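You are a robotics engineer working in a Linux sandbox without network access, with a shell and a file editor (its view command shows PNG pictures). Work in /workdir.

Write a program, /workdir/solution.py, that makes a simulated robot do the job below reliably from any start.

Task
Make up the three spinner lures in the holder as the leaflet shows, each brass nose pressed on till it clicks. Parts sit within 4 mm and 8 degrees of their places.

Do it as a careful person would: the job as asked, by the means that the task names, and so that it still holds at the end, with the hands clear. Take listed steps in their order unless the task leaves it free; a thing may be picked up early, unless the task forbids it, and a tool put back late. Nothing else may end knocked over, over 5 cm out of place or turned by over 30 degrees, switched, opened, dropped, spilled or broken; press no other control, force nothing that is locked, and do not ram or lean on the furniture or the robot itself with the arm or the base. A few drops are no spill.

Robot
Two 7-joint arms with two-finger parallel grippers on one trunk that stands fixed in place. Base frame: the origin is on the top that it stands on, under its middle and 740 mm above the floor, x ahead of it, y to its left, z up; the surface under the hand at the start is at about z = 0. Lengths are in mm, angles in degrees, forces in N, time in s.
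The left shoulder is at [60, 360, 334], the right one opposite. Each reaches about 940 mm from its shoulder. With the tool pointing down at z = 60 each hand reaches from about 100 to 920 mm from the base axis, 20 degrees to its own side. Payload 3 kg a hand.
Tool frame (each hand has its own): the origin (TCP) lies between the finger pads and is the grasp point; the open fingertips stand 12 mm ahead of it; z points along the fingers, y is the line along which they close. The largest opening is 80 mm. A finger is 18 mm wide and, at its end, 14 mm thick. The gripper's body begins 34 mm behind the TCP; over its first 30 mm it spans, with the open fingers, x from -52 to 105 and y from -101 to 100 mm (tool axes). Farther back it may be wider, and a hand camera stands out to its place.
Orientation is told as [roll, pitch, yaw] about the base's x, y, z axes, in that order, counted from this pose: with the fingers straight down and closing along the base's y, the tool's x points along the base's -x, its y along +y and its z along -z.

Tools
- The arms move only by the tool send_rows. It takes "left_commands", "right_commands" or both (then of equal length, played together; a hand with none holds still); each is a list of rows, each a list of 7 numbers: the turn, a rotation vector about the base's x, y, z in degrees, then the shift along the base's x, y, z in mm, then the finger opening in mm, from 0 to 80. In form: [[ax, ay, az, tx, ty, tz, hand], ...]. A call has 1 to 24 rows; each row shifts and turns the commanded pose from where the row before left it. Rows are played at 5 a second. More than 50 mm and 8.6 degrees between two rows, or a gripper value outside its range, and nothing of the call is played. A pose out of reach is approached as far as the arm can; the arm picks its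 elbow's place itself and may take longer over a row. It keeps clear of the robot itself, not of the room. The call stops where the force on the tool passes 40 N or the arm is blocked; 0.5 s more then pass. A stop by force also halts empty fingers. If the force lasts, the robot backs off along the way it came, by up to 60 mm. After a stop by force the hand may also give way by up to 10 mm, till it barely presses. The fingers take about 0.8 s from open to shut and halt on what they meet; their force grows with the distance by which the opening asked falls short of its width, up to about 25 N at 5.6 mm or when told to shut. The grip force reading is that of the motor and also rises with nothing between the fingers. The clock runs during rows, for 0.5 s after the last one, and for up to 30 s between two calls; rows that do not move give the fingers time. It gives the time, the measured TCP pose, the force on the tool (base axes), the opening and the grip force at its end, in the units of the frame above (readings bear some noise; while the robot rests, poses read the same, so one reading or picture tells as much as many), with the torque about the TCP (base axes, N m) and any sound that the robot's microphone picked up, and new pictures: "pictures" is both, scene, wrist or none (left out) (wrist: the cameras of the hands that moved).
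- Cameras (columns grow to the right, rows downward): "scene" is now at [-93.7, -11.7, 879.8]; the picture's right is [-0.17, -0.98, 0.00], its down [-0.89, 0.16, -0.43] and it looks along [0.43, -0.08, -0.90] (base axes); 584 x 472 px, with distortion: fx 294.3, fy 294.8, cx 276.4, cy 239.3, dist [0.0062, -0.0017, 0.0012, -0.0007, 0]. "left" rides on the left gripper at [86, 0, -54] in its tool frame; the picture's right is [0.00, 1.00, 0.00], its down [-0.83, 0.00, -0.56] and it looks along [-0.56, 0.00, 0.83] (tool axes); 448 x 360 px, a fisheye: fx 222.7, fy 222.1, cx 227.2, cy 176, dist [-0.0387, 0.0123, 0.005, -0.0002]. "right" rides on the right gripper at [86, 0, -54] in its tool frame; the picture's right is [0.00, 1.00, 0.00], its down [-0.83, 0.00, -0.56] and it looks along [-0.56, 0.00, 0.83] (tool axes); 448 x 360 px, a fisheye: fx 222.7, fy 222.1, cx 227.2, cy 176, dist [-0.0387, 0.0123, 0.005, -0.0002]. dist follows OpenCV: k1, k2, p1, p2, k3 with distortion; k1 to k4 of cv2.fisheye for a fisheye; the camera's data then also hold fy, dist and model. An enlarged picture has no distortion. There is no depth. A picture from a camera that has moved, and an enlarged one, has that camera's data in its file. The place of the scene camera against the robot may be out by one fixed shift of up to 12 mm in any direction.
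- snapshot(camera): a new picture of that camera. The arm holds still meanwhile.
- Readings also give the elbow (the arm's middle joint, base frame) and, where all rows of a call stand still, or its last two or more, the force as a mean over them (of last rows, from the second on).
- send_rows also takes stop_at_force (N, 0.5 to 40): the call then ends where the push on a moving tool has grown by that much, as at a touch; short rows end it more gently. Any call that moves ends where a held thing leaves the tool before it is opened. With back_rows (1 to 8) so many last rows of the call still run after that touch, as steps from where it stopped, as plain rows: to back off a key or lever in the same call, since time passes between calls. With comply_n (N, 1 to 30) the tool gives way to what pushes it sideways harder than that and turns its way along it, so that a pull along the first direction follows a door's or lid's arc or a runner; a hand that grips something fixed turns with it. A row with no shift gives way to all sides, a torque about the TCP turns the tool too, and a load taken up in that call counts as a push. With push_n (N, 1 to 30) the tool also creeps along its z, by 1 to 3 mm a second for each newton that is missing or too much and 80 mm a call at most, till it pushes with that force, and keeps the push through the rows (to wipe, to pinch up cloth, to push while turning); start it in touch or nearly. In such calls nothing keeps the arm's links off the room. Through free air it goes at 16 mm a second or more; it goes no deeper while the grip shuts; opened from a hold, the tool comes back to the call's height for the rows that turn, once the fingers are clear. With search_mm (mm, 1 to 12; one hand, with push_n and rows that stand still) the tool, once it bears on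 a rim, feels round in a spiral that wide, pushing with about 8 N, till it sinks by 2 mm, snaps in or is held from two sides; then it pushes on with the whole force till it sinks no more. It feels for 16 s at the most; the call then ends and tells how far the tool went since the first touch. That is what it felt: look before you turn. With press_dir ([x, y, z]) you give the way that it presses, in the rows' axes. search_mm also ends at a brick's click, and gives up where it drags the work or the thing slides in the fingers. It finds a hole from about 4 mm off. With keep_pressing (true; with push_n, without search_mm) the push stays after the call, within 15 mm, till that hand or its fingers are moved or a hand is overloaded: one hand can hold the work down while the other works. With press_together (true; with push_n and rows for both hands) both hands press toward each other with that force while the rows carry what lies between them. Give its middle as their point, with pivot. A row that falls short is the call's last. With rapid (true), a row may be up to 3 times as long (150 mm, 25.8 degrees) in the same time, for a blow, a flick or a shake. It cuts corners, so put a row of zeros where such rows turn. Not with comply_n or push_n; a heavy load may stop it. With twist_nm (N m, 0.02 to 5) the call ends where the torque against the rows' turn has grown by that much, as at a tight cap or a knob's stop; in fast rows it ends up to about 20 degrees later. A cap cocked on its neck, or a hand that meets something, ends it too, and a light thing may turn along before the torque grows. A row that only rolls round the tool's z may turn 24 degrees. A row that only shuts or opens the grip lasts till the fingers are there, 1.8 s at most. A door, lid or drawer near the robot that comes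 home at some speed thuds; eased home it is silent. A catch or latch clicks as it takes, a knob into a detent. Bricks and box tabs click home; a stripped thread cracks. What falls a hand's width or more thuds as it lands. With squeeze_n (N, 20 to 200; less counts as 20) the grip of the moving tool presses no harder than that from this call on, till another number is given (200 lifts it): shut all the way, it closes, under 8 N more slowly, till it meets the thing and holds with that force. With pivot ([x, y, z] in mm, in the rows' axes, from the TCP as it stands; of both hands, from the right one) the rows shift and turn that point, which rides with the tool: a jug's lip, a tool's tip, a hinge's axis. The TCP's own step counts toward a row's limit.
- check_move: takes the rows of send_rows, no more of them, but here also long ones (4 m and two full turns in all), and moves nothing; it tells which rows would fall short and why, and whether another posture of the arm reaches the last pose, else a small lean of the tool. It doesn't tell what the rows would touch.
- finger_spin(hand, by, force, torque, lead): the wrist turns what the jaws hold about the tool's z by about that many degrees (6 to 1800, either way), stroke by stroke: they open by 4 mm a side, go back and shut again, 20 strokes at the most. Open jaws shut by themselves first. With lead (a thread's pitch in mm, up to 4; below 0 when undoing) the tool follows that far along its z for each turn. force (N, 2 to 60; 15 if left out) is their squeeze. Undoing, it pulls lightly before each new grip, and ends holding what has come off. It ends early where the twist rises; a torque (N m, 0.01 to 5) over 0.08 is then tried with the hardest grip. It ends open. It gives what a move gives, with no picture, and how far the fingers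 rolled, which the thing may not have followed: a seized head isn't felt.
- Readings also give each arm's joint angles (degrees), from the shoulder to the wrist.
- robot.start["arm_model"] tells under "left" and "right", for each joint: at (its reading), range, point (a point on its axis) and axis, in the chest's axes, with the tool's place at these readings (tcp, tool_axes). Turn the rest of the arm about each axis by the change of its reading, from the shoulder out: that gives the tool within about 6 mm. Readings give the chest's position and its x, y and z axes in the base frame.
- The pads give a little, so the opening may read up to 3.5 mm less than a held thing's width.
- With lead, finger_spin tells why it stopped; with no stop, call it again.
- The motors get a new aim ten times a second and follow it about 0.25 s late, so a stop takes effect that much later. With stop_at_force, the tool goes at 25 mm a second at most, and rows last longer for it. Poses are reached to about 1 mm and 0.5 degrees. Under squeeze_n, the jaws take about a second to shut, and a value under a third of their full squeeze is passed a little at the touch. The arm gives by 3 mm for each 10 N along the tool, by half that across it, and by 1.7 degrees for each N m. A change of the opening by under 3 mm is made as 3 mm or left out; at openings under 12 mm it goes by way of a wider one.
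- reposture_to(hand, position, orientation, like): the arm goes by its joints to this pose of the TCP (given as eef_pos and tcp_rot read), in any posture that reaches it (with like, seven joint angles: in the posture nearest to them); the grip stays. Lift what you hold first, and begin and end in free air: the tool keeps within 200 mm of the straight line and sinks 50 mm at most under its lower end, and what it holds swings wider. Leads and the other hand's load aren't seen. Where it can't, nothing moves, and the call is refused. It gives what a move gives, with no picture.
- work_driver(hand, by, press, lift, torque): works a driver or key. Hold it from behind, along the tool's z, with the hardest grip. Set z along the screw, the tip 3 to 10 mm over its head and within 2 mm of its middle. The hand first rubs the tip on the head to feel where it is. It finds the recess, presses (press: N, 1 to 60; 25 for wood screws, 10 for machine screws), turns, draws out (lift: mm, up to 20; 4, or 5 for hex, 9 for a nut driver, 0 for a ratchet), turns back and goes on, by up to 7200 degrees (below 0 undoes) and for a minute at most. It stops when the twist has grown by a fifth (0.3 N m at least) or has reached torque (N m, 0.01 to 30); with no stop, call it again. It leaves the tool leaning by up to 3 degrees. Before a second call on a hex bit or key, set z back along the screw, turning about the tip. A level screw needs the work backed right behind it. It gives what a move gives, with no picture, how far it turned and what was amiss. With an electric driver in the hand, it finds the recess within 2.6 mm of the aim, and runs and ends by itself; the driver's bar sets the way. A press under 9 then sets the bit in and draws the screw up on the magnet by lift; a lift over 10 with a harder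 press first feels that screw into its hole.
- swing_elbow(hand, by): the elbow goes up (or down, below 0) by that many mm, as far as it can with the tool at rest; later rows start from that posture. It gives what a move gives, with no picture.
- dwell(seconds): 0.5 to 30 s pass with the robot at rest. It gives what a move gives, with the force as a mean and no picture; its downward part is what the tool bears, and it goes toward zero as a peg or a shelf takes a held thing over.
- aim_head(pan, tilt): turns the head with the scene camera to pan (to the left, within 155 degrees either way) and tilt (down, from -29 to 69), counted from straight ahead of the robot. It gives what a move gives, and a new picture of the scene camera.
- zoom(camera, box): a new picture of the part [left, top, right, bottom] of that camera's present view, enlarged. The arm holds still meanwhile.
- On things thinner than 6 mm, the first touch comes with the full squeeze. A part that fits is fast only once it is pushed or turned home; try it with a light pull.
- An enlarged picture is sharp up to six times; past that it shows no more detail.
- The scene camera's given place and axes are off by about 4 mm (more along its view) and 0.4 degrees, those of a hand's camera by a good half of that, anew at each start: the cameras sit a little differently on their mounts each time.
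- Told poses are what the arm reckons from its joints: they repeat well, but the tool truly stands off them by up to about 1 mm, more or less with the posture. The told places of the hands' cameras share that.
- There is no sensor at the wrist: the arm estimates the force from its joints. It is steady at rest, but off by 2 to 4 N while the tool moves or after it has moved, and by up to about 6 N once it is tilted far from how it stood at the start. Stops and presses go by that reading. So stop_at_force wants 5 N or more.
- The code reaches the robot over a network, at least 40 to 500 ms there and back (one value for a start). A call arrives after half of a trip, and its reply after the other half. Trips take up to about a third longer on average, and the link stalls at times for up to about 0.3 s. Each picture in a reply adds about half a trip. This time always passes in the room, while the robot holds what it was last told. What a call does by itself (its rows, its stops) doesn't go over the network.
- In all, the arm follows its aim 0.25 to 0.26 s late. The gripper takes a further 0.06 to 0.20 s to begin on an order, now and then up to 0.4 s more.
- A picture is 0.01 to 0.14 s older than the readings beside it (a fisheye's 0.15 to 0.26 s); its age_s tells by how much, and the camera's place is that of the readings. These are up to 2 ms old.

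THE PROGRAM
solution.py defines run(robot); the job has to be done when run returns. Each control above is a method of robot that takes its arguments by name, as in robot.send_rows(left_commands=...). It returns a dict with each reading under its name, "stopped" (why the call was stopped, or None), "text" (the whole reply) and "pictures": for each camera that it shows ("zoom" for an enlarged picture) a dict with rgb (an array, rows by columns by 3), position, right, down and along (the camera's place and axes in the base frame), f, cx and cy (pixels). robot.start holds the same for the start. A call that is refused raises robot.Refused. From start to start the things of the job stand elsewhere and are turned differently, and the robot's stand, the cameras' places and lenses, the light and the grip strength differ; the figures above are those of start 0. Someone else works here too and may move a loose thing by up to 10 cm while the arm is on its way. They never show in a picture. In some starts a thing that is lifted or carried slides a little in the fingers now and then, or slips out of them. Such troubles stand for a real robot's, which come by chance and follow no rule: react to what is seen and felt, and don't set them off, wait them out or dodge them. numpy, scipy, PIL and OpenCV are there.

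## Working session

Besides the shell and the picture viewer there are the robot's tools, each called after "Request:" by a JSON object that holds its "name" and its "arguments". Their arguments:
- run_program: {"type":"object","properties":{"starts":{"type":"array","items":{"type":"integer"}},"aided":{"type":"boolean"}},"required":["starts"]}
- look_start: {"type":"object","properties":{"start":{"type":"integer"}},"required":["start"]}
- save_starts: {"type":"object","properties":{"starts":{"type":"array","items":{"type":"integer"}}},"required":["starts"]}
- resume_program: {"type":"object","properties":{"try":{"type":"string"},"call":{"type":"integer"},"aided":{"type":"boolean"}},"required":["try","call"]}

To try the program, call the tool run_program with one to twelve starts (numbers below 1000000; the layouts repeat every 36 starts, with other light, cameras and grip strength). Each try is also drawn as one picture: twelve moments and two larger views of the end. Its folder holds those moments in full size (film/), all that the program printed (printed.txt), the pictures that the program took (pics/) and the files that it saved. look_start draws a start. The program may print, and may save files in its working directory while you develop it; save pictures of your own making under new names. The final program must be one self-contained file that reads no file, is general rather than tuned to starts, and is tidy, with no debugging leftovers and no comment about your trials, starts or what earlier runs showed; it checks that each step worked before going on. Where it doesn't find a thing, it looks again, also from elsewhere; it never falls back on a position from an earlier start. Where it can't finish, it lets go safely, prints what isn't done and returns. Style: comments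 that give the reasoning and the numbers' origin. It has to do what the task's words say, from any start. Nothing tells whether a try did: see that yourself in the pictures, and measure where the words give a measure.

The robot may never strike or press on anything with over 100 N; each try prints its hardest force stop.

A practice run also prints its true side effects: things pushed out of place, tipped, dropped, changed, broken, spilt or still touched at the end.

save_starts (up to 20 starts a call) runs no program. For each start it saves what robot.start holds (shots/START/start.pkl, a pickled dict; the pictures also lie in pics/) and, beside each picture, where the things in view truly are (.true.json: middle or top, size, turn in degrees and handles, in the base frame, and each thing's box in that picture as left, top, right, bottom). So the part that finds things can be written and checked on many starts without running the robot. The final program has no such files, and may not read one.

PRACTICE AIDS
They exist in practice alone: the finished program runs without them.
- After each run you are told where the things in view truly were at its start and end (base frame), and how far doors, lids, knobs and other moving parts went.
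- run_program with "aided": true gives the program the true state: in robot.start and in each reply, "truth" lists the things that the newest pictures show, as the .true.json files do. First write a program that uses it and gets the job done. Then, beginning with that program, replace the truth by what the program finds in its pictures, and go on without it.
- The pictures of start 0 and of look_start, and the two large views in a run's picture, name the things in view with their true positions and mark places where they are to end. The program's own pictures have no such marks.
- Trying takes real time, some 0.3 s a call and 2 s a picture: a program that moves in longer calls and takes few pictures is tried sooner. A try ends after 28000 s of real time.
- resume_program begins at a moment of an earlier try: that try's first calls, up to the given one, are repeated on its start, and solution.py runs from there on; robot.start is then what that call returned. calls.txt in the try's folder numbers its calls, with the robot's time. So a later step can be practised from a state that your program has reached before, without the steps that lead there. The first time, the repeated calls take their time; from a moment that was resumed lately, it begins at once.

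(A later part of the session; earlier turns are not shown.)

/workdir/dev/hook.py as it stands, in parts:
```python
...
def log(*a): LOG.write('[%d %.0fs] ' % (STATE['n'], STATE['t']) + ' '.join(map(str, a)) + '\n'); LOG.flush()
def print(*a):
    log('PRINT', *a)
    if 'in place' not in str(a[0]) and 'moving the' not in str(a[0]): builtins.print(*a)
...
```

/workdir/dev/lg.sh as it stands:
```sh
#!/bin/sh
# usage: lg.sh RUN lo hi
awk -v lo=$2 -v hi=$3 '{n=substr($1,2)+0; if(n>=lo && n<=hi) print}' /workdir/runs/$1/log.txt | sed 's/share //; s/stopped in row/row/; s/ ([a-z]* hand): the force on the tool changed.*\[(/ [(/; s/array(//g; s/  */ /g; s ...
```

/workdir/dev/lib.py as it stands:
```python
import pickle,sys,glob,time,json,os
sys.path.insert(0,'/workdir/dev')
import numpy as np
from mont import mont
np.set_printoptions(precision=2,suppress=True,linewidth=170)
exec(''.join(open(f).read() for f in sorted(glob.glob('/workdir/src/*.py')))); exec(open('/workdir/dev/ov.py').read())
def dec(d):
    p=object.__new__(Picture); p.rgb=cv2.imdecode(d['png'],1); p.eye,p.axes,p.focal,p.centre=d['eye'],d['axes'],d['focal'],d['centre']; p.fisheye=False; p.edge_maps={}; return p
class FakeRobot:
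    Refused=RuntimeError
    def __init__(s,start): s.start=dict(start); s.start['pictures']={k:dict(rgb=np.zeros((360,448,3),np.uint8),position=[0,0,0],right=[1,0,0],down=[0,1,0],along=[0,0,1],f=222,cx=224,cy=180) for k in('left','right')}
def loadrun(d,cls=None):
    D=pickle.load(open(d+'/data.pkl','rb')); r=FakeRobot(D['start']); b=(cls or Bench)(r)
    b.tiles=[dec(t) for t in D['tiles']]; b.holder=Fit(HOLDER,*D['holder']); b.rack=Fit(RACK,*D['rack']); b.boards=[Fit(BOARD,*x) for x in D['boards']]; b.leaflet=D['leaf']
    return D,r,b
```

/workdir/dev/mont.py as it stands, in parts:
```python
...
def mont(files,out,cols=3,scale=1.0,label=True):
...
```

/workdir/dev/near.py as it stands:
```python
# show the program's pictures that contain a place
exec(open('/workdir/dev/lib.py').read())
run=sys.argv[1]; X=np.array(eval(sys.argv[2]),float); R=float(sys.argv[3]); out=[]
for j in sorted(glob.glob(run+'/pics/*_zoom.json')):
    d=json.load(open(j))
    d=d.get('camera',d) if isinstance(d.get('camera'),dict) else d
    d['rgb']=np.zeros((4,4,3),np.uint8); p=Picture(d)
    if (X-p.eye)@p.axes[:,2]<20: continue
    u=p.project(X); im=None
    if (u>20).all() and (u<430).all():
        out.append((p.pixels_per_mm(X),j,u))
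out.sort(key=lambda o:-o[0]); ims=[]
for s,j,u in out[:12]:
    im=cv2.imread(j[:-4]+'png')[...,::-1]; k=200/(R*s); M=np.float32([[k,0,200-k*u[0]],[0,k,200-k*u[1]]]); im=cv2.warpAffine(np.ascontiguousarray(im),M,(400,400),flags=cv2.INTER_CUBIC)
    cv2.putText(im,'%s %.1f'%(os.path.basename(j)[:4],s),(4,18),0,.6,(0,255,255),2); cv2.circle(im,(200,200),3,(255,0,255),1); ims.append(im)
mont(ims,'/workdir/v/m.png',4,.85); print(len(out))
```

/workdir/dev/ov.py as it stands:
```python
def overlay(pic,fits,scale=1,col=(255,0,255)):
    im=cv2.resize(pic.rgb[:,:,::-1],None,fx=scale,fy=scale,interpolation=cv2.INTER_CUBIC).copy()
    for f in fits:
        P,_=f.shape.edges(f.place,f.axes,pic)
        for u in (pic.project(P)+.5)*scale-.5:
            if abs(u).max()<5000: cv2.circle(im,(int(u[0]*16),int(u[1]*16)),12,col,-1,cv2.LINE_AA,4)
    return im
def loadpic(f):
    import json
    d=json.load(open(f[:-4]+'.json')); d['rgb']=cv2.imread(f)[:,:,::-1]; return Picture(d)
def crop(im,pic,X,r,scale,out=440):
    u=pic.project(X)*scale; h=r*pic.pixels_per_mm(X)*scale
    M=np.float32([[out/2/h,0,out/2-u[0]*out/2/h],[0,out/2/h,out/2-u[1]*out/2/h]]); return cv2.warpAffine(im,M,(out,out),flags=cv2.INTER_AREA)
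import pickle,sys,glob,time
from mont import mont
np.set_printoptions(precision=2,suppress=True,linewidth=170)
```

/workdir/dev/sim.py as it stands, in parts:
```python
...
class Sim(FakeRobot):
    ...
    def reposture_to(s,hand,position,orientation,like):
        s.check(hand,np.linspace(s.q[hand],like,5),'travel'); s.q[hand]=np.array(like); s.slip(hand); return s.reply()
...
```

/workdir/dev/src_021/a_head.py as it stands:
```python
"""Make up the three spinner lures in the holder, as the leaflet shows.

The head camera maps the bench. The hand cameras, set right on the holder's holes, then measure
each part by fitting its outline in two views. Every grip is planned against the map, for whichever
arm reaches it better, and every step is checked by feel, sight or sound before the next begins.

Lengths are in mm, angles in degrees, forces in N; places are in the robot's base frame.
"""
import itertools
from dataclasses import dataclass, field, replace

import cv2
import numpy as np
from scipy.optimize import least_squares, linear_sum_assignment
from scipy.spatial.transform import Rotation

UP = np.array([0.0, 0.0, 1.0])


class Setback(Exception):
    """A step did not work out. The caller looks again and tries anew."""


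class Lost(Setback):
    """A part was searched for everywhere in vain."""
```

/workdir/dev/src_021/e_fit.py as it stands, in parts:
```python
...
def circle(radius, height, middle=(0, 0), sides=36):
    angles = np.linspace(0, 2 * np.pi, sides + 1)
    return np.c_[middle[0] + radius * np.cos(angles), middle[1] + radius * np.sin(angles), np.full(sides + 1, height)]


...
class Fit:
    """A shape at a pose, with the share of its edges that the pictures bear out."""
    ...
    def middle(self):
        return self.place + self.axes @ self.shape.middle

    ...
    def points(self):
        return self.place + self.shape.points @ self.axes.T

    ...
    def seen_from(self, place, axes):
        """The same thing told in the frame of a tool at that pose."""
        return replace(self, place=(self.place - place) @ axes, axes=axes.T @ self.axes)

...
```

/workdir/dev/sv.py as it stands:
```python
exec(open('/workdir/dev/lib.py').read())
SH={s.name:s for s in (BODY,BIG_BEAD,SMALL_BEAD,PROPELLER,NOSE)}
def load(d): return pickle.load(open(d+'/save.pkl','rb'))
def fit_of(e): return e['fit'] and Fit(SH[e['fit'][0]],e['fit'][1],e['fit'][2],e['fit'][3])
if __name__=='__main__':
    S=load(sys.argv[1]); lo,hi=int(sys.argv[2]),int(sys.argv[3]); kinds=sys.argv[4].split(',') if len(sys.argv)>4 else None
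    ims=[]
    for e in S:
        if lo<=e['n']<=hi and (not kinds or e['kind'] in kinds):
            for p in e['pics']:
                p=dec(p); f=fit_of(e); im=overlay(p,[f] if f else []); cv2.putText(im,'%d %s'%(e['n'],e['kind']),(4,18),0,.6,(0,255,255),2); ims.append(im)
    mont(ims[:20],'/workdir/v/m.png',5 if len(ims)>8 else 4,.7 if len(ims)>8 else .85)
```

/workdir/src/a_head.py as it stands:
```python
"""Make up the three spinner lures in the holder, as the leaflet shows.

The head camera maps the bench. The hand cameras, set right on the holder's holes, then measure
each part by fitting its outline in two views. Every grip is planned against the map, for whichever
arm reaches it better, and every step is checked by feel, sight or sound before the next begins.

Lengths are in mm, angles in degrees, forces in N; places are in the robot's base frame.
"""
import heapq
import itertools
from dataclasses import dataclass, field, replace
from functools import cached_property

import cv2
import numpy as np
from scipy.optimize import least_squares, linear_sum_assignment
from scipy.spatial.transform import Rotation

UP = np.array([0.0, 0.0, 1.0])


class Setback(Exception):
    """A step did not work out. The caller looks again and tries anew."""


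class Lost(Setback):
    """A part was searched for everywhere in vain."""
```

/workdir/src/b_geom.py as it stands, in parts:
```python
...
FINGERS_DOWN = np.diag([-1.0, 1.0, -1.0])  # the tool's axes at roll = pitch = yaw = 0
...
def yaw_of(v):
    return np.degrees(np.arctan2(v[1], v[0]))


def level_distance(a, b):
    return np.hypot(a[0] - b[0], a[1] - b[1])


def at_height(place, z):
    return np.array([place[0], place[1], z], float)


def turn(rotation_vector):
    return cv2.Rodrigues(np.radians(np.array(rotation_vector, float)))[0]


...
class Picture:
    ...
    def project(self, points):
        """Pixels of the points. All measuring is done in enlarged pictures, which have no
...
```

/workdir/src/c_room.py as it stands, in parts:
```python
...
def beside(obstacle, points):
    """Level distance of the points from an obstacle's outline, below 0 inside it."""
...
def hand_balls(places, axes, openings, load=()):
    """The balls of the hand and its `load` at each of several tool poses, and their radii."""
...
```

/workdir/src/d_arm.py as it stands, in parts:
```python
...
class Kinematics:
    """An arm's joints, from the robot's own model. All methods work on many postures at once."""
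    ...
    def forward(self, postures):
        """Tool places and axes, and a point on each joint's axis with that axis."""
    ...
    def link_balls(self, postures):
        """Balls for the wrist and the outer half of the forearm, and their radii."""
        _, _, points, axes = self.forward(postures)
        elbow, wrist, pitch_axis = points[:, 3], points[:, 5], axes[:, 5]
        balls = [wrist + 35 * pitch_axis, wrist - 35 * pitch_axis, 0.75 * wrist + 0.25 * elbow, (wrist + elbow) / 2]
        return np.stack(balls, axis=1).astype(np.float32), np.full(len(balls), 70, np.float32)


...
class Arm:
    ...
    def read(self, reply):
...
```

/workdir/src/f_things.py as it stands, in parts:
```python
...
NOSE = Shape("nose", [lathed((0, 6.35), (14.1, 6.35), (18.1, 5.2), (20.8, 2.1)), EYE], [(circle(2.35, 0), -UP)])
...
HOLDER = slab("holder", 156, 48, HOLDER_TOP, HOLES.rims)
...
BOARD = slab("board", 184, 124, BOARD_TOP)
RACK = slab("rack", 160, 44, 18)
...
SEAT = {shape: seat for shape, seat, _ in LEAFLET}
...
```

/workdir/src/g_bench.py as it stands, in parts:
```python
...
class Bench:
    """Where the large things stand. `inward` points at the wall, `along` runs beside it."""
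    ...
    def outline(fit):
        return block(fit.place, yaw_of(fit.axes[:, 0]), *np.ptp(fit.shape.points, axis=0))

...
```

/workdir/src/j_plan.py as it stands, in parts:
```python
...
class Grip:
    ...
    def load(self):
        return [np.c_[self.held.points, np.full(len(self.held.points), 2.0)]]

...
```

View /workdir/v/m.png

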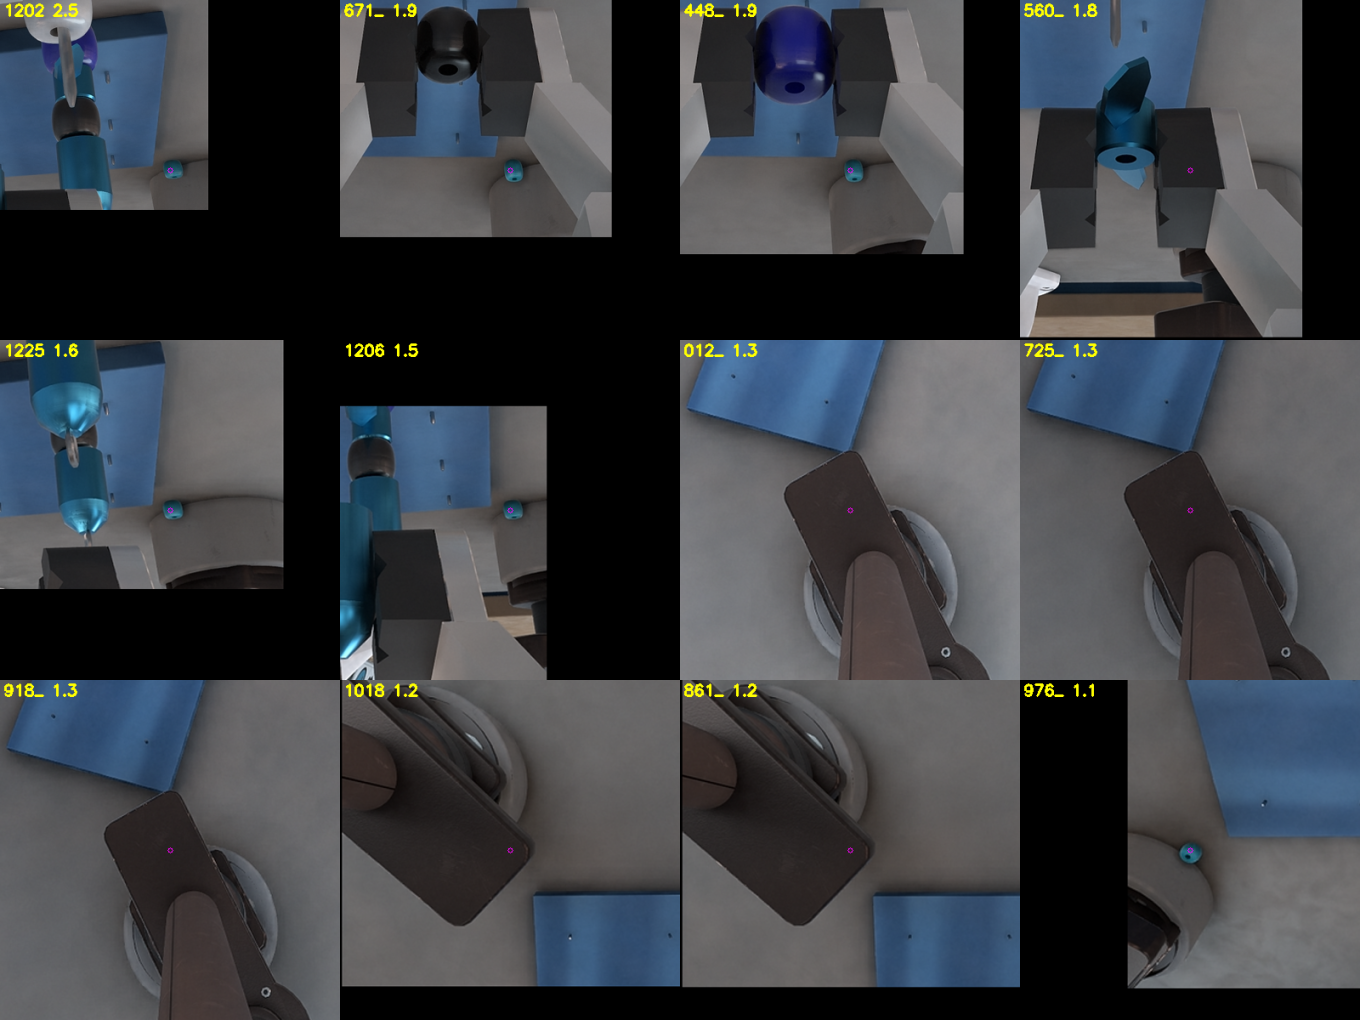

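```bash
cd /workdir; sed -i 's/im=cv2.imread(j\[:-4\]+.png.)\[...,::-1\]/im=cv2.imread(j[:-4]+"png")/' dev/near.py; cat dev/mont.py; cat > /tmp/a.py <<'E'
exec(open('/workdir/dev/lib.py').read())
W={**pickle.load(open('/workdir/dev/world0.pkl','rb')),**pickle.load(open('/workdir/dev/world1.pkl','rb'))}
LITE=pickle.load(open('/workdir/dev/lite.pkl','rb')); SH={s.name:s for s in SEAT}
for d in sorted(W,key=lambda s:s[-3:]):
    w=W[d]; b=Bench(FakeRobot(LITE[d]['start'])); H,K,*B=[Fit(sh,*x) for sh,x in zip((HOLDER,RACK,BOARD,BOARD),w['big'])]
    P=[Fit(SH[n],p,a) for n,p,a,m,_ in w['parts'] if n!='body']; out=[]
    for f in P:
        h=f.seen_from(H.place,H.axes); gap=beside(b.outline(H),f.points).min(); r=np.hypot(*f.middle[:2]); k=beside(b.outline(K),f.points).min()
        if gap<30: out.append('H %s(%.0f,%.0f) gap %.0f tilt %.0f dir %.0f'%(f.shape.name,h.middle[0],h.middle[1],gap,f.tilt,yaw_of(h.axes[:,2 if f.tilt>45 else 0])%180))
        if r<170: out.append('M %s %s r%.0f'%(f.shape.name,np.round(f.middle[:2]),r))
        if k<12: out.append('K %s gap %.0f'%(f.shape.name,k))
        for a in((60,360),(60,-360)):
            if level_distance(f.middle,a)<200: out.append('A %s %.0f'%(f.shape.name,level_distance(f.middle,a)))
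    print(int(d[-3:])-108,len(P),'lying',sum(f.tilt>5 for f in P if f.shape is not NOSE),'|','; '.join(out))
E
python /tmp/a.py
```

```text
import sys,cv2,numpy as np
def mont(files,out,cols=3,scale=1.0,label=True):
    ims=[cv2.imread(f) if isinstance(f,str) else f for f in files]
    h=max(i.shape[0] for i in ims); w=max(i.shape[1] for i in ims)
    rows=(len(ims)+cols-1)//cols
    M=np.zeros((rows*h,cols*w,3),np.uint8)
    for k,i in enumerate(ims):
        r,c=divmod(k,cols); M[r*h:r*h+i.shape[0],c*w:c*w+i.shape[1]]=i
        if label and isinstance(files[k],str): cv2.putText(M,files[k].split('/')[-1][:-4],(c*w+3,r*h+14),0,0.5,(0,255,255),1)
    if scale!=1: M=cv2.resize(M,None,fx=scale,fy=scale,interpolation=cv2.INTER_AREA if scale<1 else cv2.INTER_CUBIC)
    cv2.imwrite(out,M)
if __name__=='__main__':
    mont(sys.argv[4:],sys.argv[1],int(sys.argv[2]),float(sys.argv[3]))
0 12 lying 0 | M small bead [ 48. -70.] r84; M big bead [103. -71.] r125; H propeller(73,-52) gap 15 tilt 0 dir 149; H propeller(91,44) gap 14 tilt 0 dir 108
1 12 lying 0 | M propeller [105.  -3.] r105
2 12 lying 0 | A small bead 163
3 11 lying 0 | M small bead [  69. -127.] r145; H nose(-8,36) gap 2 tilt 90 dir 85; H nose(36,-58) gap 26 tilt 90 dir 153
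4 11 lying 1 | 
5 12 lying 0 | M nose [139.  92.] r166; H big bead(-50,-55) gap 23 tilt 0 dir 136
6 11 lying 0 | M nose [106.  78.] r132; H big bead(89,2) gap 4 tilt 0 dir 45
7 11 lying 1 | M small bead [116. -61.] r131; A propeller 183; H big bead(-8,-35) gap 3 tilt 90 dir 162
8 12 lying 0 | A small bead 147; H nose(-2,-42) gap 8 tilt 90 dir 146; H big bead(73,-46) gap 14 tilt 0 dir 133
9 12 lying 1 | M propeller [141. -85.] r164; H small bead(-10,-59) gap 28 tilt 0 dir 46; H nose(79,48) gap 12 tilt 90 dir 131
10 10 lying 1 | 
11 11 lying 0 | H propeller(-88,67) gap 27 tilt 0 dir 136
12 10 lying 0 | M nose [151. -62.] r163; H propeller(95,60) gap 22 tilt 0 dir 97
13 9 lying 0 | M big bead [115. -99.] r151
14 10 lying 0 | H small bead(7,-34) gap 3 tilt 0 dir 46; H nose(55,46) gap 10 tilt 90 dir 103; H small bead(110,36) gap 28 tilt 0 dir 45
15 12 lying 1 | M big bead [142.  75.] r161; H small bead(-71,34) gap 3 tilt 0 dir 134; H propeller(22,-57) gap 12 tilt 21 dir 80; H big bead(87,-28) gap 2 tilt 0 dir 134
16 12 lying 0 | A small bead 182; H big bead(-86,38) gap 8 tilt 0 dir 136
17 12 lying 0 | M propeller [116. -40.] r123; H small bead(-100,-21) gap 16 tilt 0 dir 45; H big bead(-62,34) gap 2 tilt 0 dir 46
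18 12 lying 1 | M nose [93. 60.] r111; H small bead(-112,16) gap 28 tilt 0 dir 135; H propeller(97,-7) gap 7 tilt 0 dir 117
19 10 lying 0 | H nose(6,-47) gap 12 tilt 90 dir 39
```

```bash
cd /workdir; cat > /tmp/b.py <<'E'
exec(open('/workdir/dev/sv.py').read().split("if __name__")[0])
import re
ims=[]
for run,ns in (('022_start199',(102,174,243)),('022_start187',(199,248)),('022_start194',(162,200,796,815)),('022_start183',range(150,330))):
    S=load('runs/'+run); L=open('runs/'+run+'/log.txt').read(); h=[np.array(eval(x)) for x in re.findall(r'array\((\[[^\]]*\])\)',[l for l in L.split('\n') if 'lures' in l][0])]
    c=at_height(np.mean(h,0),0); A=turn(yaw_of(h[2]-h[0])*UP); k=0
    for e in S:
        if e['kind']=='inspect' and e['n'] in ns and level_distance(e['place'],c)<80 and k<3:
            k+=1
            p=dec(e['pics'][k%2]); im=cv2.resize(p.rgb[...,::-1],None,fx=1.5,fy=1.5,interpolation=cv2.INTER_CUBIC)
            def line(P,col): cv2.polylines(im,[np.round(((p.project(c+P@A.T)+.5)*1.5-.5)*16).astype(np.int32)],False,col,1,cv2.LINE_AA,4)
            for x in(-30,30):
                line(np.array([[x-12,-46,4],[x+12,-46,4],[x+12,46,4],[x-12,46,4],[x-12,-46,4]]),(0,255,0))
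                for y in(-35,35): line(circle(5,7,(x,y)),(0,0,255))
            ims.append(im)
mont(ims[:6],'/workdir/v/m.png',3,.75); print(len(ims))
E
rm -f v/m.png; python /tmp/b.py
```

```text
11
```

View /workdir/v/m.png

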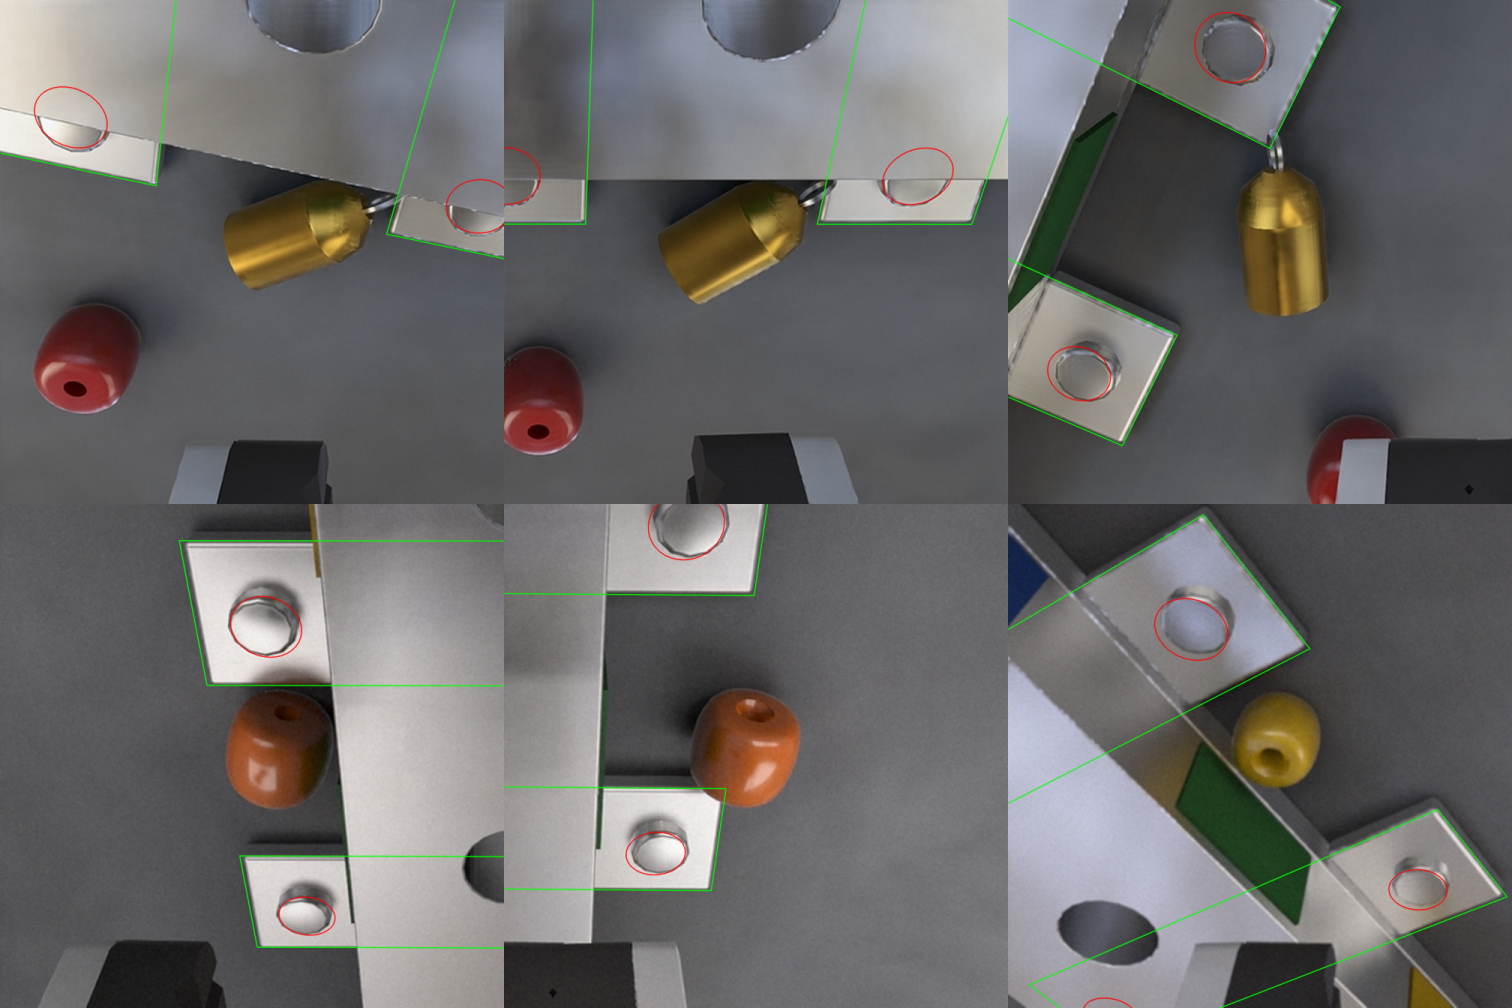

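```bash
cd /workdir; cp solution.py /tmp/keep.py; cat > solution.py <<'E'
import numpy as np
E
cat src/a_head.py src/b_geom.py src/c_room.py src/d_arm.py > solution.py; cat >> solution.py <<'E'
def run(robot):
    print([k for k in robot.start]); 
    import pickle
    S=pickle.load(open('/workdir/shots/19/start.pkl','rb')) if 'arm_model' not in robot.start else robot.start
    k=Kinematics(S,'left')
    for q in ([70,52,0,80,17,55,-121],[70,52,0,80,17,55,59],[72,43,0,102,59,26,79],[62,52,0,87,58,57,52],[68,28,4,99,-2,53,-108],[73,47,0,89,0,44,-108],[69,46,0,92,22,42,82],[72,38,0,82,0,60,-18],[81,44,-9,99,-29,39,106],[77,36,0,110,0,34,-43]):
        q=np.array(q,float); (p,),(A,),_,_=k.forward(q[None])
        try:
            r=robot.reposture_to(hand='left',position=p.tolist(),orientation=Rotation.from_matrix(A@FINGERS_DOWN).as_euler('xyz',degrees=True).tolist(),like=q.tolist()); print(q,p.round(),'OK',r['left_joint angles'],r['stopped'])
        except robot.Refused as e: print(q,p.round(),e)
E
```

```text
(no output)
```

Request:
{"name": "resume_program", "arguments": {"try": "022_start199", "call": 182, "aided": true}}

```text
start 199: the program ran to its end; ended at 362 s after 10 calls; force stops 0; side effects: none; picture: runs/023_start199/film.png
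truly, at the start (base frame, mm): yellow lure body middle [504.0, -189.0, 49.0], turned -46.0 degrees; big red bead middle [270.0, -259.0, 7.0], turned 171.0 degrees; gold propeller middle [369.0, -76.0, 5.0], turned 78.0 degrees; small black bead middle [431.0, -32.0, 6.0], turned -44.0 degrees; green lure body middle [432.0, -114.0, 49.0], turned -46.0 degrees; big orange bead middle [223.0, -195.0, 7.0], turned 20.0 degrees; silver propeller middle [622.0, -284.0, 5.0], turned -11.0 degrees; small white bead middle [465.0, -403.0, 18.0], turned -176.0 degrees; blue lure body middle [468.0, -151.0, 49.0], turned -46.0 degrees; big pink bead middle [576.0, -475.0, 7.0], turned -122.0 degrees; gold propeller middle [295.0, 134.0, 5.0], turned 72.0 degrees; brass nose middle [584.0, -172.0, 7.0], turned -81.0 degrees; brass nose middle [321.0, -256.0, 7.0], turned 88.0 degrees; brass nose middle [453.0, -231.0, 7.0], turned -154.0 degrees; leaflet middle [655.0, -28.0, 133.0], turned -49.0 degrees; lure body rack middle [468.0, -151.0, 9.0], turned -46.0 degrees
truly, at the end (base frame, mm): yellow lure body middle [504.0, -189.0, 49.0], turned -46.0 degrees; gold propeller middle [369.0, -76.0, 5.0], turned 78.0 degrees; small black bead middle [431.0, -32.0, 6.0], turned -44.0 degrees; green lure body middle [432.0, -114.0, 49.0], turned -46.0 degrees; silver propeller middle [622.0, -284.0, 5.0], turned -11.0 degrees; small white bead middle [465.0, -403.0, 18.0], turned -176.0 degrees; blue lure body middle [468.0, -151.0, 49.0], turned -46.0 degrees; big pink bead middle [576.0, -475.0, 7.0], turned -122.0 degrees; brass nose middle [584.0, -172.0, 7.0], turned -81.0 degrees; brass nose middle [317.0, -263.0, 7.0], turned -110.0 degrees; brass nose middle [453.0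, -231.0, 7.0], turned -154.0 degrees; bead board middle [486.0, -391.0, 9.0], turned -33.0 degrees; lure body rack middle [468.0, -151.0, 9.0], turned -46.0 degrees; bead board middle [201.0, -41.0, 9.0], turned -45.0 degrees
['stopped', 'text', 't', 'left_eef_pos', 'left_tcp_rot', 'left_contact_force', 'left_mean force', 'left_ft_torque', 'left_finger_gap', 'left_grasp_force', 'left_joint angles', 'left_elbow', 'right_eef_pos', 'right_tcp_rot', 'right_contact_force', 'right_mean force', 'right_ft_torque', 'right_finger_gap', 'right_grasp_force', 'right_joint angles', 'right_elbow', "left joints allow a turn about the tool's z of", 'chest position', 'chest axes', 'head pan, tilt', 'truth', 'pictures', 'arm_model']
[  70.   52.    0.   80.   17.   55. -121.] [ 269. -315.   55.] it found no way there; nothing moved
[70. 52.  0. 80. 17. 55. 59.] [ 269. -315.   55.] it found no way there; nothing moved
[ 72.  43.   0. 102.  59.  26.  79.] [ 263. -297.   54.] OK [71.4, 43.1, 0.7, 102.0, 58.6, 25.7, 79.4] None
[62. 52.  0. 87. 58. 57. 52.] [ 288. -296.   43.] OK [62.5, 52.2, -0.6, 86.7, 58.3, 57.5, 52.2] None
[  68.   28.    4.   99.   -2.   53. -108.] [ 270. -272.  203.] OK [64.8, 28.1, 7.6, 99.0, -4.0, 53.0, -107.1] None
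[  73.   47.    0.   89.    0.   44. -108.] [ 265. -311.   63.] it found no way there; nothing moved
[69. 46.  0. 92. 22. 42. 82.] [ 283. -298.   60.] OK [69.2, 45.9, -0.2, 92.2, 22.3, 41.7, 81.6] None
[ 72.  38.   0.  82.   0.  60. -18.] [ 283. -326.  204.] it found no way there; nothing moved
[ 81.  44.  -9.  99. -29.  39. 106.] [ 297. -264.   51.] it found no way there; nothing moved
[ 77.  36.   0. 110.   0.  34. -43.] [ 200. -248.   62.] it found no way there; nothing moved
```

```bash
cd /workdir; cat > /tmp/c.py <<'E'
exec(open('/workdir/dev/lib.py').read())
import re
S=pickle.load(open('shots/19/start.pkl','rb')); K={s:Kinematics(S,s) for s in('left','right')}
def feats(side,q):
    k=K[side]; o=K['right' if side=='left' else 'left'].points[0]; q=np.array(q,float)[None]; p,A,pts,ax=k.forward(q)
    hb,r=hand_balls(p,A,30.); lb,lr=k.link_balls(q); d=level_distance(hb[0].T,o)-r
    return 'tcp %3.0f hand %3.0f (z %3.0f) wrist %3.0f z %3.0f flange %3.0f links %3.0f'%(level_distance(p[0],o),d.min(),hb[0][d.argmin()][2],level_distance(pts[0,5],o),pts[0,5,2],level_distance(p[0]-A[0,:,2]*210,o),level_distance(lb[0].T,o).min()),min(level_distance(lb[0].T,o).min()-70,d.min())
for ok,q in zip('RRooorRorRR'.replace('r','R'),[]): pass
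for ok,q in zip('RRoooRoRRR',([70,52,0,80,17,55,-121],[70,52,0,80,17,55,59],[72,43,0,102,59,26,79],[62,52,0,87,58,57,52],[68,28,4,99,-2,53,-108],[73,47,0,89,0,44,-108],[69,46,0,92,22,42,82],[72,38,0,82,0,60,-18],[81,44,-9,99,-29,39,106],[77,36,0,110,0,34,-43])): print(ok,q,feats('left',q)[0])
print()
out=[]
for f in glob.glob('runs/02[12]*/log.txt'):
    for l in open(f):
        m=re.search(r'the (left|right) arm refuses the way (\[.*?\]) (\[.*?\])',l)
        if m: q=[float(x) for x in m[3][1:-1].split()]; out.append(('R',m[1],q,*feats(m[1],q)))
        m=re.search(r' pick .* (left|right) cost.* q (\[.*?\])',l)
        if m: q=[float(x) for x in m[2][1:-1].split()]; out.append(('o',m[1],q,*feats(m[1],q)))
for o in sorted(out,key=lambda o:o[-1]):
    if o[0]=='R' or o[-1]<190: print(o[0],o[1],np.array(o[2]).astype(int),o[3])
E
python /tmp/c.py
```

```text
R [70, 52, 0, 80, 17, 55, -121] tcp 214 hand 166 (z 113) wrist 249 z 268 flange 266 links 215
R [70, 52, 0, 80, 17, 55, 59] tcp 214 hand 113 (z 146) wrist 249 z 268 flange 267 links 215
o [72, 43, 0, 102, 59, 26, 79] tcp 213 hand 130 (z 166) wrist 253 z 242 flange 299 links 226
o [62, 52, 0, 87, 58, 57, 52] tcp 237 hand 192 (z 145) wrist 339 z 228 flange 384 links 319
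o [68, 28, 4, 99, -2, 53, -108] tcp 228 hand 154 (z 249) wrist 254 z 410 flange 229 links 223
R [73, 47, 0, 89, 0, 44, -108] tcp 211 hand 148 (z 163) wrist 223 z 270 flange 211 links 191
o [69, 46, 0, 92, 22, 42, 82] tcp 232 hand 129 (z 151) wrist 267 z 264 flange 284 links 233
R [72, 38, 0, 82, 0, 60, -18] tcp 226 hand 118 (z 251) wrist 228 z 412 flange 225 links 194
R [81, 44, -9, 99, -29, 39, 106] tcp 255 hand 102 (z  96) wrist 233 z 251 flange 172 links 216
R [77, 36, 0, 110, 0, 34, -43] tcp 180 hand 111 (z 162) wrist 232 z 269 flange 180 links 209

o right [  77   39    0  105   20   37 -105] tcp 155 hand  99 (z 115) wrist 218 z 266 flange 196 links 188
o right [  77   39    0  105   20   37 -105] tcp 155 hand  99 (z 115) wrist 218 z 266 flange 196 links 188
o right [ 77  27   1 128  -1  24  18] tcp 217 hand 101 (z 107) wrist 292 z 265 flange 220 links 276
o right [  82   37    0  113   81   11 -101] tcp 165 hand 102 (z 124) wrist 218 z 246 flange 255 links 189
o left [ 81  44  -9  99 -29  39 106] tcp 255 hand 102 (z  96) wrist 233 z 251 flange 172 links 216
R left [ 81  44  -9  99 -29  39 106] tcp 255 hand 102 (z  96) wrist 233 z 251 flange 172 links 216
o left [ 84  32   0 118  18  73  12] tcp 286 hand 105 (z 237) wrist 228 z 267 flange 172 links 210
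o right [ 78  39   0 106   0  35 -57] tcp 163 hand 105 (z 154) wrist 214 z 261 flange 163 links 192
o right [ 78  39   0 106   0  35 -57] tcp 163 hand 105 (z 154) wrist 214 z 261 flange 163 links 192
o right [ 78  39   0 106   0  35 -57] tcp 163 hand 105 (z 154) wrist 214 z 261 flange 163 links 192
o right [ 78  39   0 106   0  35 -57] tcp 163 hand 105 (z 154) wrist 214 z 261 flange 163 links 192
o left [  84   26    0  127   28   45 -149] tcp 230 hand 106 (z 136) wrist 266 z 277 flange 207 links 245
o left [ 82  45 -11  95  -5  44 108] tcp 243 hand 106 (z 131) wrist 229 z 264 flange 201 links 200
o left [ 74  35   0 115   0  31  74] tcp 220 hand 109 (z 146) wrist 268 z 254 flange 219 links 243
o right [  82   33    0  118   56   23 -104] tcp 145 hand 111 (z 125) wrist 236 z 258 flange 231 links 205
o right [  76   27    1  131  -34   16 -101] tcp 216 hand 111 (z  91) wrist 310 z 253 flange 222 links 312
R left [ 77  36   0 110   0  34 -43] tcp 180 hand 111 (z 162) wrist 232 z 269 flange 180 links 209
o left [ 85  38 -13 110  14  34 108] tcp 232 hand 112 (z 150) wrist 257 z 258 flange 231 links 226
o right [  78   27    0  128    0   24 -162] tcp 218 hand 113 (z  95) wrist 292 z 265 flange 221 links 275
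o left [ 84  29  -1 125   1  26  -8] tcp 182 hand 113 (z 155) wrist 262 z 262 flange 182 links 252
R left [70 52  0 80 17 55 59] tcp 214 hand 113 (z 146) wrist 249 z 268 flange 267 links 215
o right [ 78  27   0 128   0  24  49] tcp 218 hand 113 (z  95) wrist 292 z 265 flange 221 links 275
o right [  78   27    0  128    0   24 -132] tcp 218 hand 114 (z  95) wrist 292 z 265 flange 221 links 275
o right [ 77  39   0 107  22  32 -91] tcp 160 hand 114 (z 109) wrist 224 z 256 flange 204 links 194
o left [  64   32   13  116  -31   53 -205] tcp 265 hand 114 (z 291) wrist 257 z 283 flange 182 links 248
o right [ 78  38  -1 109  23  28 -77] tcp 165 hand 116 (z 113) wrist 229 z 255 flange 208 links 199
o right [ 78  38  -1 109  23  28 -77] tcp 165 hand 116 (z 113) wrist 229 z 255 flange 208 links 199
R left [ 72  38   0  82   0  60 -18] tcp 226 hand 118 (z 251) wrist 228 z 412 flange 225 links 194
o left [ 73  41  -2 102   2  37 100] tcp 235 hand 118 (z 154) wrist 258 z 262 flange 234 links 227
o right [ 77  27  -1 131 -32  16  77] tcp 224 hand 119 (z 118) wrist 314 z 253 flange 226 links 314
R right [ 72  59   0  64 -18  54 -94] tcp 276 hand 159 (z 330) wrist 223 z 286 flange 221 links 189
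R left [ 80  43 -11  97  12  41 108] tcp 244 hand 120 (z 132) wrist 251 z 274 flange 246 links 218
R left [  73   47    0   89    0   44 -108] tcp 211 hand 148 (z 163) wrist 223 z 270 flange 211 links 191
R left [ 73  42   0  99 -24  39 -80] tcp 236 hand 122 (z 305) wrist 238 z 267 flange 184 links 216
R left [69 48  0 86 18 52 58] tcp 225 hand 123 (z 157) wrist 263 z 277 flange 278 links 228
o left [ 74  32   0 120   0  28  74] tcp 229 hand 124 (z 151) wrist 283 z 258 flange 229 links 260
o left [  75   37    0  109   21   35 -107] tcp 183 hand 125 (z 114) wrist 243 z 265 flange 225 links 212
o right [  72   43    0   98    0   39 -123] tcp 223 hand 127 (z 155) wrist 245 z 262 flange 223 links 214
R left [ 73  44   0  94   0  42 -77] tcp 211 hand 150 (z 167) wrist 230 z 274 flange 211 links 198
R left [69 46  0 92 22 42 82] tcp 232 hand 129 (z 151) wrist 267 z 264 flange 284 links 233
R left [ 72  43   0 102  59  26  79] tcp 213 hand 130 (z 166) wrist 253 z 242 flange 299 links 226
o left [ 70  41  -1 105 -45  26  93] tcp 267 hand 131 (z 102) wrist 283 z 246 flange 206 links 271
o right [ 77  26   0 129  40  38  43] tcp 236 hand 133 (z  96) wrist 299 z 269 flange 275 links 268
o left [ 78  24   0 134   0  21  49] tcp 241 hand 136 (z  94) wrist 318 z 264 flange 244 links 303
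o right [ 80  24   0 135   0  21 -70] tcp 238 hand 139 (z 153) wrist 316 z 260 flange 238 links 304
R left [ 70  55  -1  75   1  51 100] tcp 263 hand 139 (z 120) wrist 255 z 264 flange 264 links 220
R left [70 51  0 76  0 52 25] tcp 256 hand 155 (z 161) wrist 247 z 304 flange 255 links 212
R left [ 70  55   0  75   0  51 -80] tcp 254 hand 176 (z 157) wrist 247 z 264 flange 255 links 213
o left [70 55  0 75  0 50 -5] tcp 255 hand 146 (z 157) wrist 247 z 264 flange 255 links 213
R left [70 55  0 75  0 50 -5] tcp 255 hand 146 (z 157) wrist 247 z 264 flange 255 links 213
o left [ 79  25  -1 131  16  34  32] tcp 254 hand 144 (z 143) wrist 304 z 268 flange 247 links 281
R left [  70   52    0   80   17   55 -121] tcp 214 hand 166 (z 113) wrist 249 z 268 flange 266 links 215
o left [ 72  28   1 128  -1  24  28] tcp 256 hand 149 (z  96) wrist 316 z 257 flange 256 links 295
o left [  82   22    0  133   12   48 -168] tcp 291 hand 155 (z 105) wrist 298 z 283 flange 230 links 282
R left [  69   48    0   86   18   52 -123] tcp 225 hand 175 (z 124) wrist 263 z 277 flange 278 links 228
o right [ 71  27   0 129   0  24  38] tcp 275 hand 169 (z 154) wrist 330 z 261 flange 275 links 306
o right [ 72  26   0 129  40  53  27] tcp 275 hand 170 (z 102) wrist 324 z 269 flange 308 links 290
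o left [  69   29   -1  126 -100   22  -46] tcp 289 hand 172 (z 122) wrist 339 z 257 flange 279 links 315
o right [ 81  24   0 135   0  21 -40] tcp 234 hand 173 (z 153) wrist 314 z 260 flange 234 links 303
o left [ 73  26   1 132  -1  23 -76] tcp 263 hand 177 (z 146) wrist 326 z 257 flange 261 links 307
o right [  59   60   11   71   -8   39 -197] tcp 302 hand 196 (z  95) wrist 293 z 238 flange 302 links 259
o left [  78   20    0  139   27   41 -155] tcp 309 hand 189 (z 129) wrist 339 z 274 flange 290 links 313
o left [ 76  18   0 143   0  19  90] tcp 290 hand 189 (z 166) wrist 364 z 273 flange 290 links 348
o left [  73   24    0  128   -7   58 -186] tcp 343 hand 189 (z 282) wrist 313 z 289 flange 256 links 294
R left [62 52  0 87 58 57 52] tcp 237 hand 192 (z 145) wrist 339 z 228 flange 384 links 319
```

```bash
cd /workdir; cp /tmp/keep.py solution.py; cat > /tmp/d.py <<'E'
exec(open('/workdir/dev/sv.py').read().split("if __name__")[0])
for run in ('180','188','194','199'):
    S=load('runs/022_start'+run); rows=[]
    for e in S:
        if e['kind']=='hand':
            p=dec(e['pics'][0]); P,A=e['tool']; rows.append(np.r_[A.T@(p.eye-P), A.T@p.axes.T[2], A.T@p.axes.T[0]])
    rows=np.array(rows); print(run); 
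    for r in rows: print('  ',r[:3], np.degrees(r[3:]-rows[0,3:]))
E
python /tmp/d.py; python - <<'E'
import pickle,numpy as np
from scipy.spatial.transform import Rotation
for s in range(0,8):
    S=pickle.load(open('/workdir/shots/%d/start.pkl'%s,'rb'))
    for a in('left','right'):
        A=Rotation.from_euler('xyz',S[a+'_tcp_rot'],degrees=True).as_matrix()@np.diag([-1,1,-1.]); p=S['pictures'][a]
        print(s,a,np.round(A.T@(np.array(p['position'])-S[a+'_eef_pos']),2),np.round(A.T@p['along'],4),np.round(A.T@p['right'],4))
E
```

```text
180
   [ 83.17  -0.06 -51.06] [0. 0. 0. 0. 0. 0.]
   [ 83.5    0.29 -50.76] [ 0.03 -0.01  0.02  0.03 -0.    0.05]
   [ 83.5   -0.1  -50.56] [0.01 0.04 0.01 0.07 0.   0.  ]
   [ 82.4   -0.39 -50.64] [-0.19 -0.09 -0.12  0.11  0.    0.18]
   [ 82.34   0.76 -50.81] [-0.07  0.04 -0.04  0.01 -0.   -0.04]
   [ 83.47  -0.01 -50.71] [ 0.04 -0.08  0.03  0.02  0.    0.12]
   [ 81.63  -0.15 -51.05] [-0.14 -0.05 -0.1   0.07 -0.    0.11]
   [ 83.5    0.06 -50.79] [ 0.03 -0.06  0.02  0.01  0.    0.08]
   [ 83.58  -0.06 -50.71] [ 0.04 -0.05  0.03  0.06 -0.    0.1 ]
   [ 83.41  -0.15 -50.77] [-0.01 -0.03  0.    0.03  0.    0.05]
   [ 83.25   0.31 -50.8 ] [ 0.07 -0.06  0.05  0.08  0.    0.12]
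   [ 83.4    0.08 -50.8 ] [ 0.05  0.06  0.04  0.08 -0.   -0.01]
   [ 83.39  -0.17 -51.  ] [ 0.03 -0.04  0.03  0.06  0.    0.1 ]
   [ 83.22   0.82 -50.63] [-0.11  0.05 -0.07  0.06  0.   -0.02]
   [ 83.2    0.84 -50.97] [-0.1   0.01 -0.07 -0.02  0.   -0.02]
188
   [ 87.16   1.49 -53.85] [0. 0. 0. 0. 0. 0.]
   [ 87.31   1.   -54.  ] [-0.02 -0.02 -0.02  0.06  0.    0.06]
   [ 87.48   1.28 -54.09] [-0.01 -0.   -0.01  0.05 -0.    0.04]
   [ 83.38  -1.51 -56.6 ] [0.34 0.05 0.23 0.09 0.   0.  ]
   [ 87.    -1.43 -53.93] [ 0.12 -0.1   0.08  0.05  0.    0.15]
   [ 85.8   -1.1  -53.66] [ 0.06 -0.14  0.03  0.06  0.    0.21]
   [ 83.65  -1.17 -56.72] [ 0.24  0.11  0.16  0.17  0.   -0.01]
   [ 86.97   1.47 -53.76] [-0.03 -0.04 -0.02 -0.01  0.    0.04]
   [ 87.49  -1.37 -54.12] [ 0.14 -0.05  0.09  0.08  0.    0.12]
   [ 87.3    1.51 -53.95] [ 0.   -0.03  0.    0.02 -0.    0.05]
   [ 86.04   1.13 -53.69] [-0.02 -0.07 -0.01  0.06 -0.    0.13]
   [ 82.86  -0.31 -56.26] [ 0.26 -0.03  0.17  0.1   0.    0.09]
   [ 87.28  -1.45 -53.68] [ 0.12 -0.04  0.08  0.05  0.    0.09]
   [ 86.33   1.   -53.99] [-0.02 -0.04 -0.01  0.05  0.    0.09]
194
   [ 84.84   0.68 -53.62] [0. 0. 0. 0. 0. 0.]
   [ 85.25   0.47 -53.77] [-0.01 -0.01 -0.01 -0.01  0.    0.01]
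   [ 85.01   0.85 -53.97] [ 0.07  0.02  0.04 -0.01  0.   -0.03]
   [ 84.85   0.38 -53.98] [-0.01 -0.09 -0.01  0.01  0.    0.12]
   [ 84.72   0.99 -53.97] [ 0.03  0.03  0.02  0.01 -0.   -0.03]
   [ 85.44   0.66 -53.84] [ 0.02  0.01  0.01 -0.   -0.   -0.02]
   [ 84.95   0.6  -53.56] [-0.01 -0.04 -0.01  0.01  0.    0.06]
   [ 87.68   0.06 -55.43] [ 0.27 -0.12  0.18 -0.26 -0.   -0.04]
   [ 87.59   0.37 -55.53] [ 0.32 -0.12  0.22 -0.28 -0.   -0.05]
   [ 86.63  -1.94 -55.44] [ 0.07 -0.07  0.05 -0.21  0.   -0.05]
   [ 86.09  -2.07 -55.67] [ 0.07 -0.04  0.05 -0.23 -0.   -0.11]
   [ 85.25   0.79 -53.76] [ 0.   -0.03 -0.   -0.09 -0.   -0.03]
199
   [ 84.78  -0.83 -53.68] [0. 0. 0. 0. 0. 0.]
   [ 85.05  -1.06 -53.54] [ 0.04 -0.04  0.03 -0.02 -0.    0.03]
   [ 85.06  -0.64 -53.54] [-0.01 -0.05 -0.01 -0.04  0.    0.04]
   [ 84.76  -0.88 -53.64] [0.01 0.02 0.01 0.05 0.   0.01]
   [ 84.9   -0.88 -53.54] [ 0.03 -0.03  0.02  0.02  0.    0.04]
   [ 84.7    0.4  -52.72] [-0.15 -0.35 -0.1   0.16 -0.    0.52]
   [ 85.11  -0.82 -53.41] [-0.01 -0.01  0.    0.03  0.    0.02]
   [ 85.52   1.79 -52.13] [-0.13 -0.37 -0.09  0.21 -0.    0.59]
   [ 84.54  -0.7  -53.75] [ 0.01 -0.03  0.    0.07  0.    0.08]
   [ 84.94  -0.79 -53.54] [-0.01 -0.05 -0.01  0.02  0.    0.07]
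   [ 84.97   0.71 -52.84] [-0.2  -0.33 -0.13  0.18 -0.    0.52]
   [ 85.37  -0.82 -53.81] [ 0.03 -0.08  0.02 -0.04 -0.    0.06]
   [ 85.3   -0.79 -53.7 ] [ 0.04 -0.08  0.02 -0.05  0.    0.06]
0 left [ 85.8  -0.9 -54.1] [-0.5635  0.0015  0.8262] [ 0.0011  1.     -0.0011]
0 right [ 86.8    0.25 -55.25] [-0.5631  0.0019  0.8264] [ 0.0012  1.     -0.0014]
1 left [ 85.6  -0.7 -53.8] [-5.623e-01  8.000e-04  8.269e-01] [-0.0011  1.     -0.0017]
1 right [ 86.7   0.4 -55.5] [-5.623e-01  7.000e-04  8.270e-01] [-0.0012  1.     -0.0016]
2 left [ 85.9    0.85 -54.1 ] [-0.5629 -0.0012  0.8265] [-7.e-04  1.e+00  9.e-04]
2 right [ 84.9  -0.1 -55.5] [-0.563  -0.0019  0.8264] [-0.0013  1.      0.0015]
3 left [ 84.9  -0.1 -54.3] [-5.608e-01 -1.000e-04  8.279e-01] [-8.e-04  1.e+00 -4.e-04]
3 right [ 86.1  -1.2 -55.4] [-5.609e-01 -4.000e-04  8.279e-01] [-8.e-04  1.e+00  0.e+00]
4 left [ 86.09   0.19 -54.15] [-0.5626 -0.0017  0.8267] [-8.0e-04  1.0e+00  1.5e-03]
4 right [ 84.8    0.25 -55.4 ] [-0.5624 -0.001   0.8268] [-5.e-04  1.e+00  7.e-04]
5 left [ 84.5    0.35 -54.  ] [-0.5629  0.      0.8265] [-1.e-04  1.e+00 -2.e-04]
5 right [ 85.6  -1.5 -55.6] [-0.5628  0.0009  0.8266] [ 1.1e-03  1.0e+00 -2.0e-04]
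6 left [ 85.7  -0.7 -53.9] [-0.5617  0.001   0.8273] [-9.0e-04  1.0e+00 -1.8e-03]
6 right [ 86.6   0.3 -55.3] [-5.620e-01 -2.000e-04  8.272e-01] [-7.e-04  1.e+00 -2.e-04]
7 left [ 84.8   0.  -54.2] [-0.562  -0.0009  0.8271] [3.0e-04 1.0e+00 1.3e-03]
7 right [ 85.9   -0.7  -55.55] [-0.5621 -0.001   0.8272] [2.0e-04 1.0e+00 1.3e-03]
```

```bash
cd /workdir; dev/lg.sh 022_start188 560 615 230; grep -n "def " dev/ed.py; cat dev/ed.py mk.sh
```

```text
[565 902s] gap 11.2 held [6.89 0.01 14.99]
[572 911s] up 0.7
[572 911s] entry [0.07 -0.46 72 ] right [61 46 3 77 -7 80 -189.] tilt -24
[574 912s] in hand white small bead 0.69 at [349.42 218.08 108.25] tilt 2 yaw 120 | ('small white bead', [2.37, 0.9 , 0.74]), 0) moved [-0.34 1.71 -0.67] gap 11.2 fitted
[578 918s] stopped: row 7 [('right', [346.4, 218.1, 112.1], [0.8, 3.3, -0.1])]
[582 927s] let go at [345 215.8 87.5] F [0 1.5 2.7] gap 11.2 tilt -24 part [346.72 215.68 71.75] tilt 2
[588 933s] upright None
[593 938s] upright None
[593 938s] PRINT the small bead is not to be seen on the green lure
[599 944s] upright None
[604 949s] upright None
[604 949s] PRINT the small bead is not to be seen on the green lure
[605 951s] SWEEP 0
[605 951s] SURVEY
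1:def sub(p,*pairs):
6:def between(p,a,b,new):
def sub(p,*pairs):
    p='/workdir/src/'+p; s=open(p).read()
    for a,b in pairs:
        assert s.count(a)==1,(p,a,s.count(a)); s=s.replace(a,b)
    open(p,'w').write(s)
def between(p,a,b,new):
    p='/workdir/src/'+p; s=open(p).read(); i=s.index(a); j=s.index(b,i) if b else len(s); open(p,'w').write(s[:i]+new+s[j:])
#!/bin/sh
cd /workdir; cat src/*.py "$@" > solution.py; python -m pyflakes solution.py 2>/dev/null; python -c "import ast;ast.parse(open('/workdir/solution.py').read())"
```

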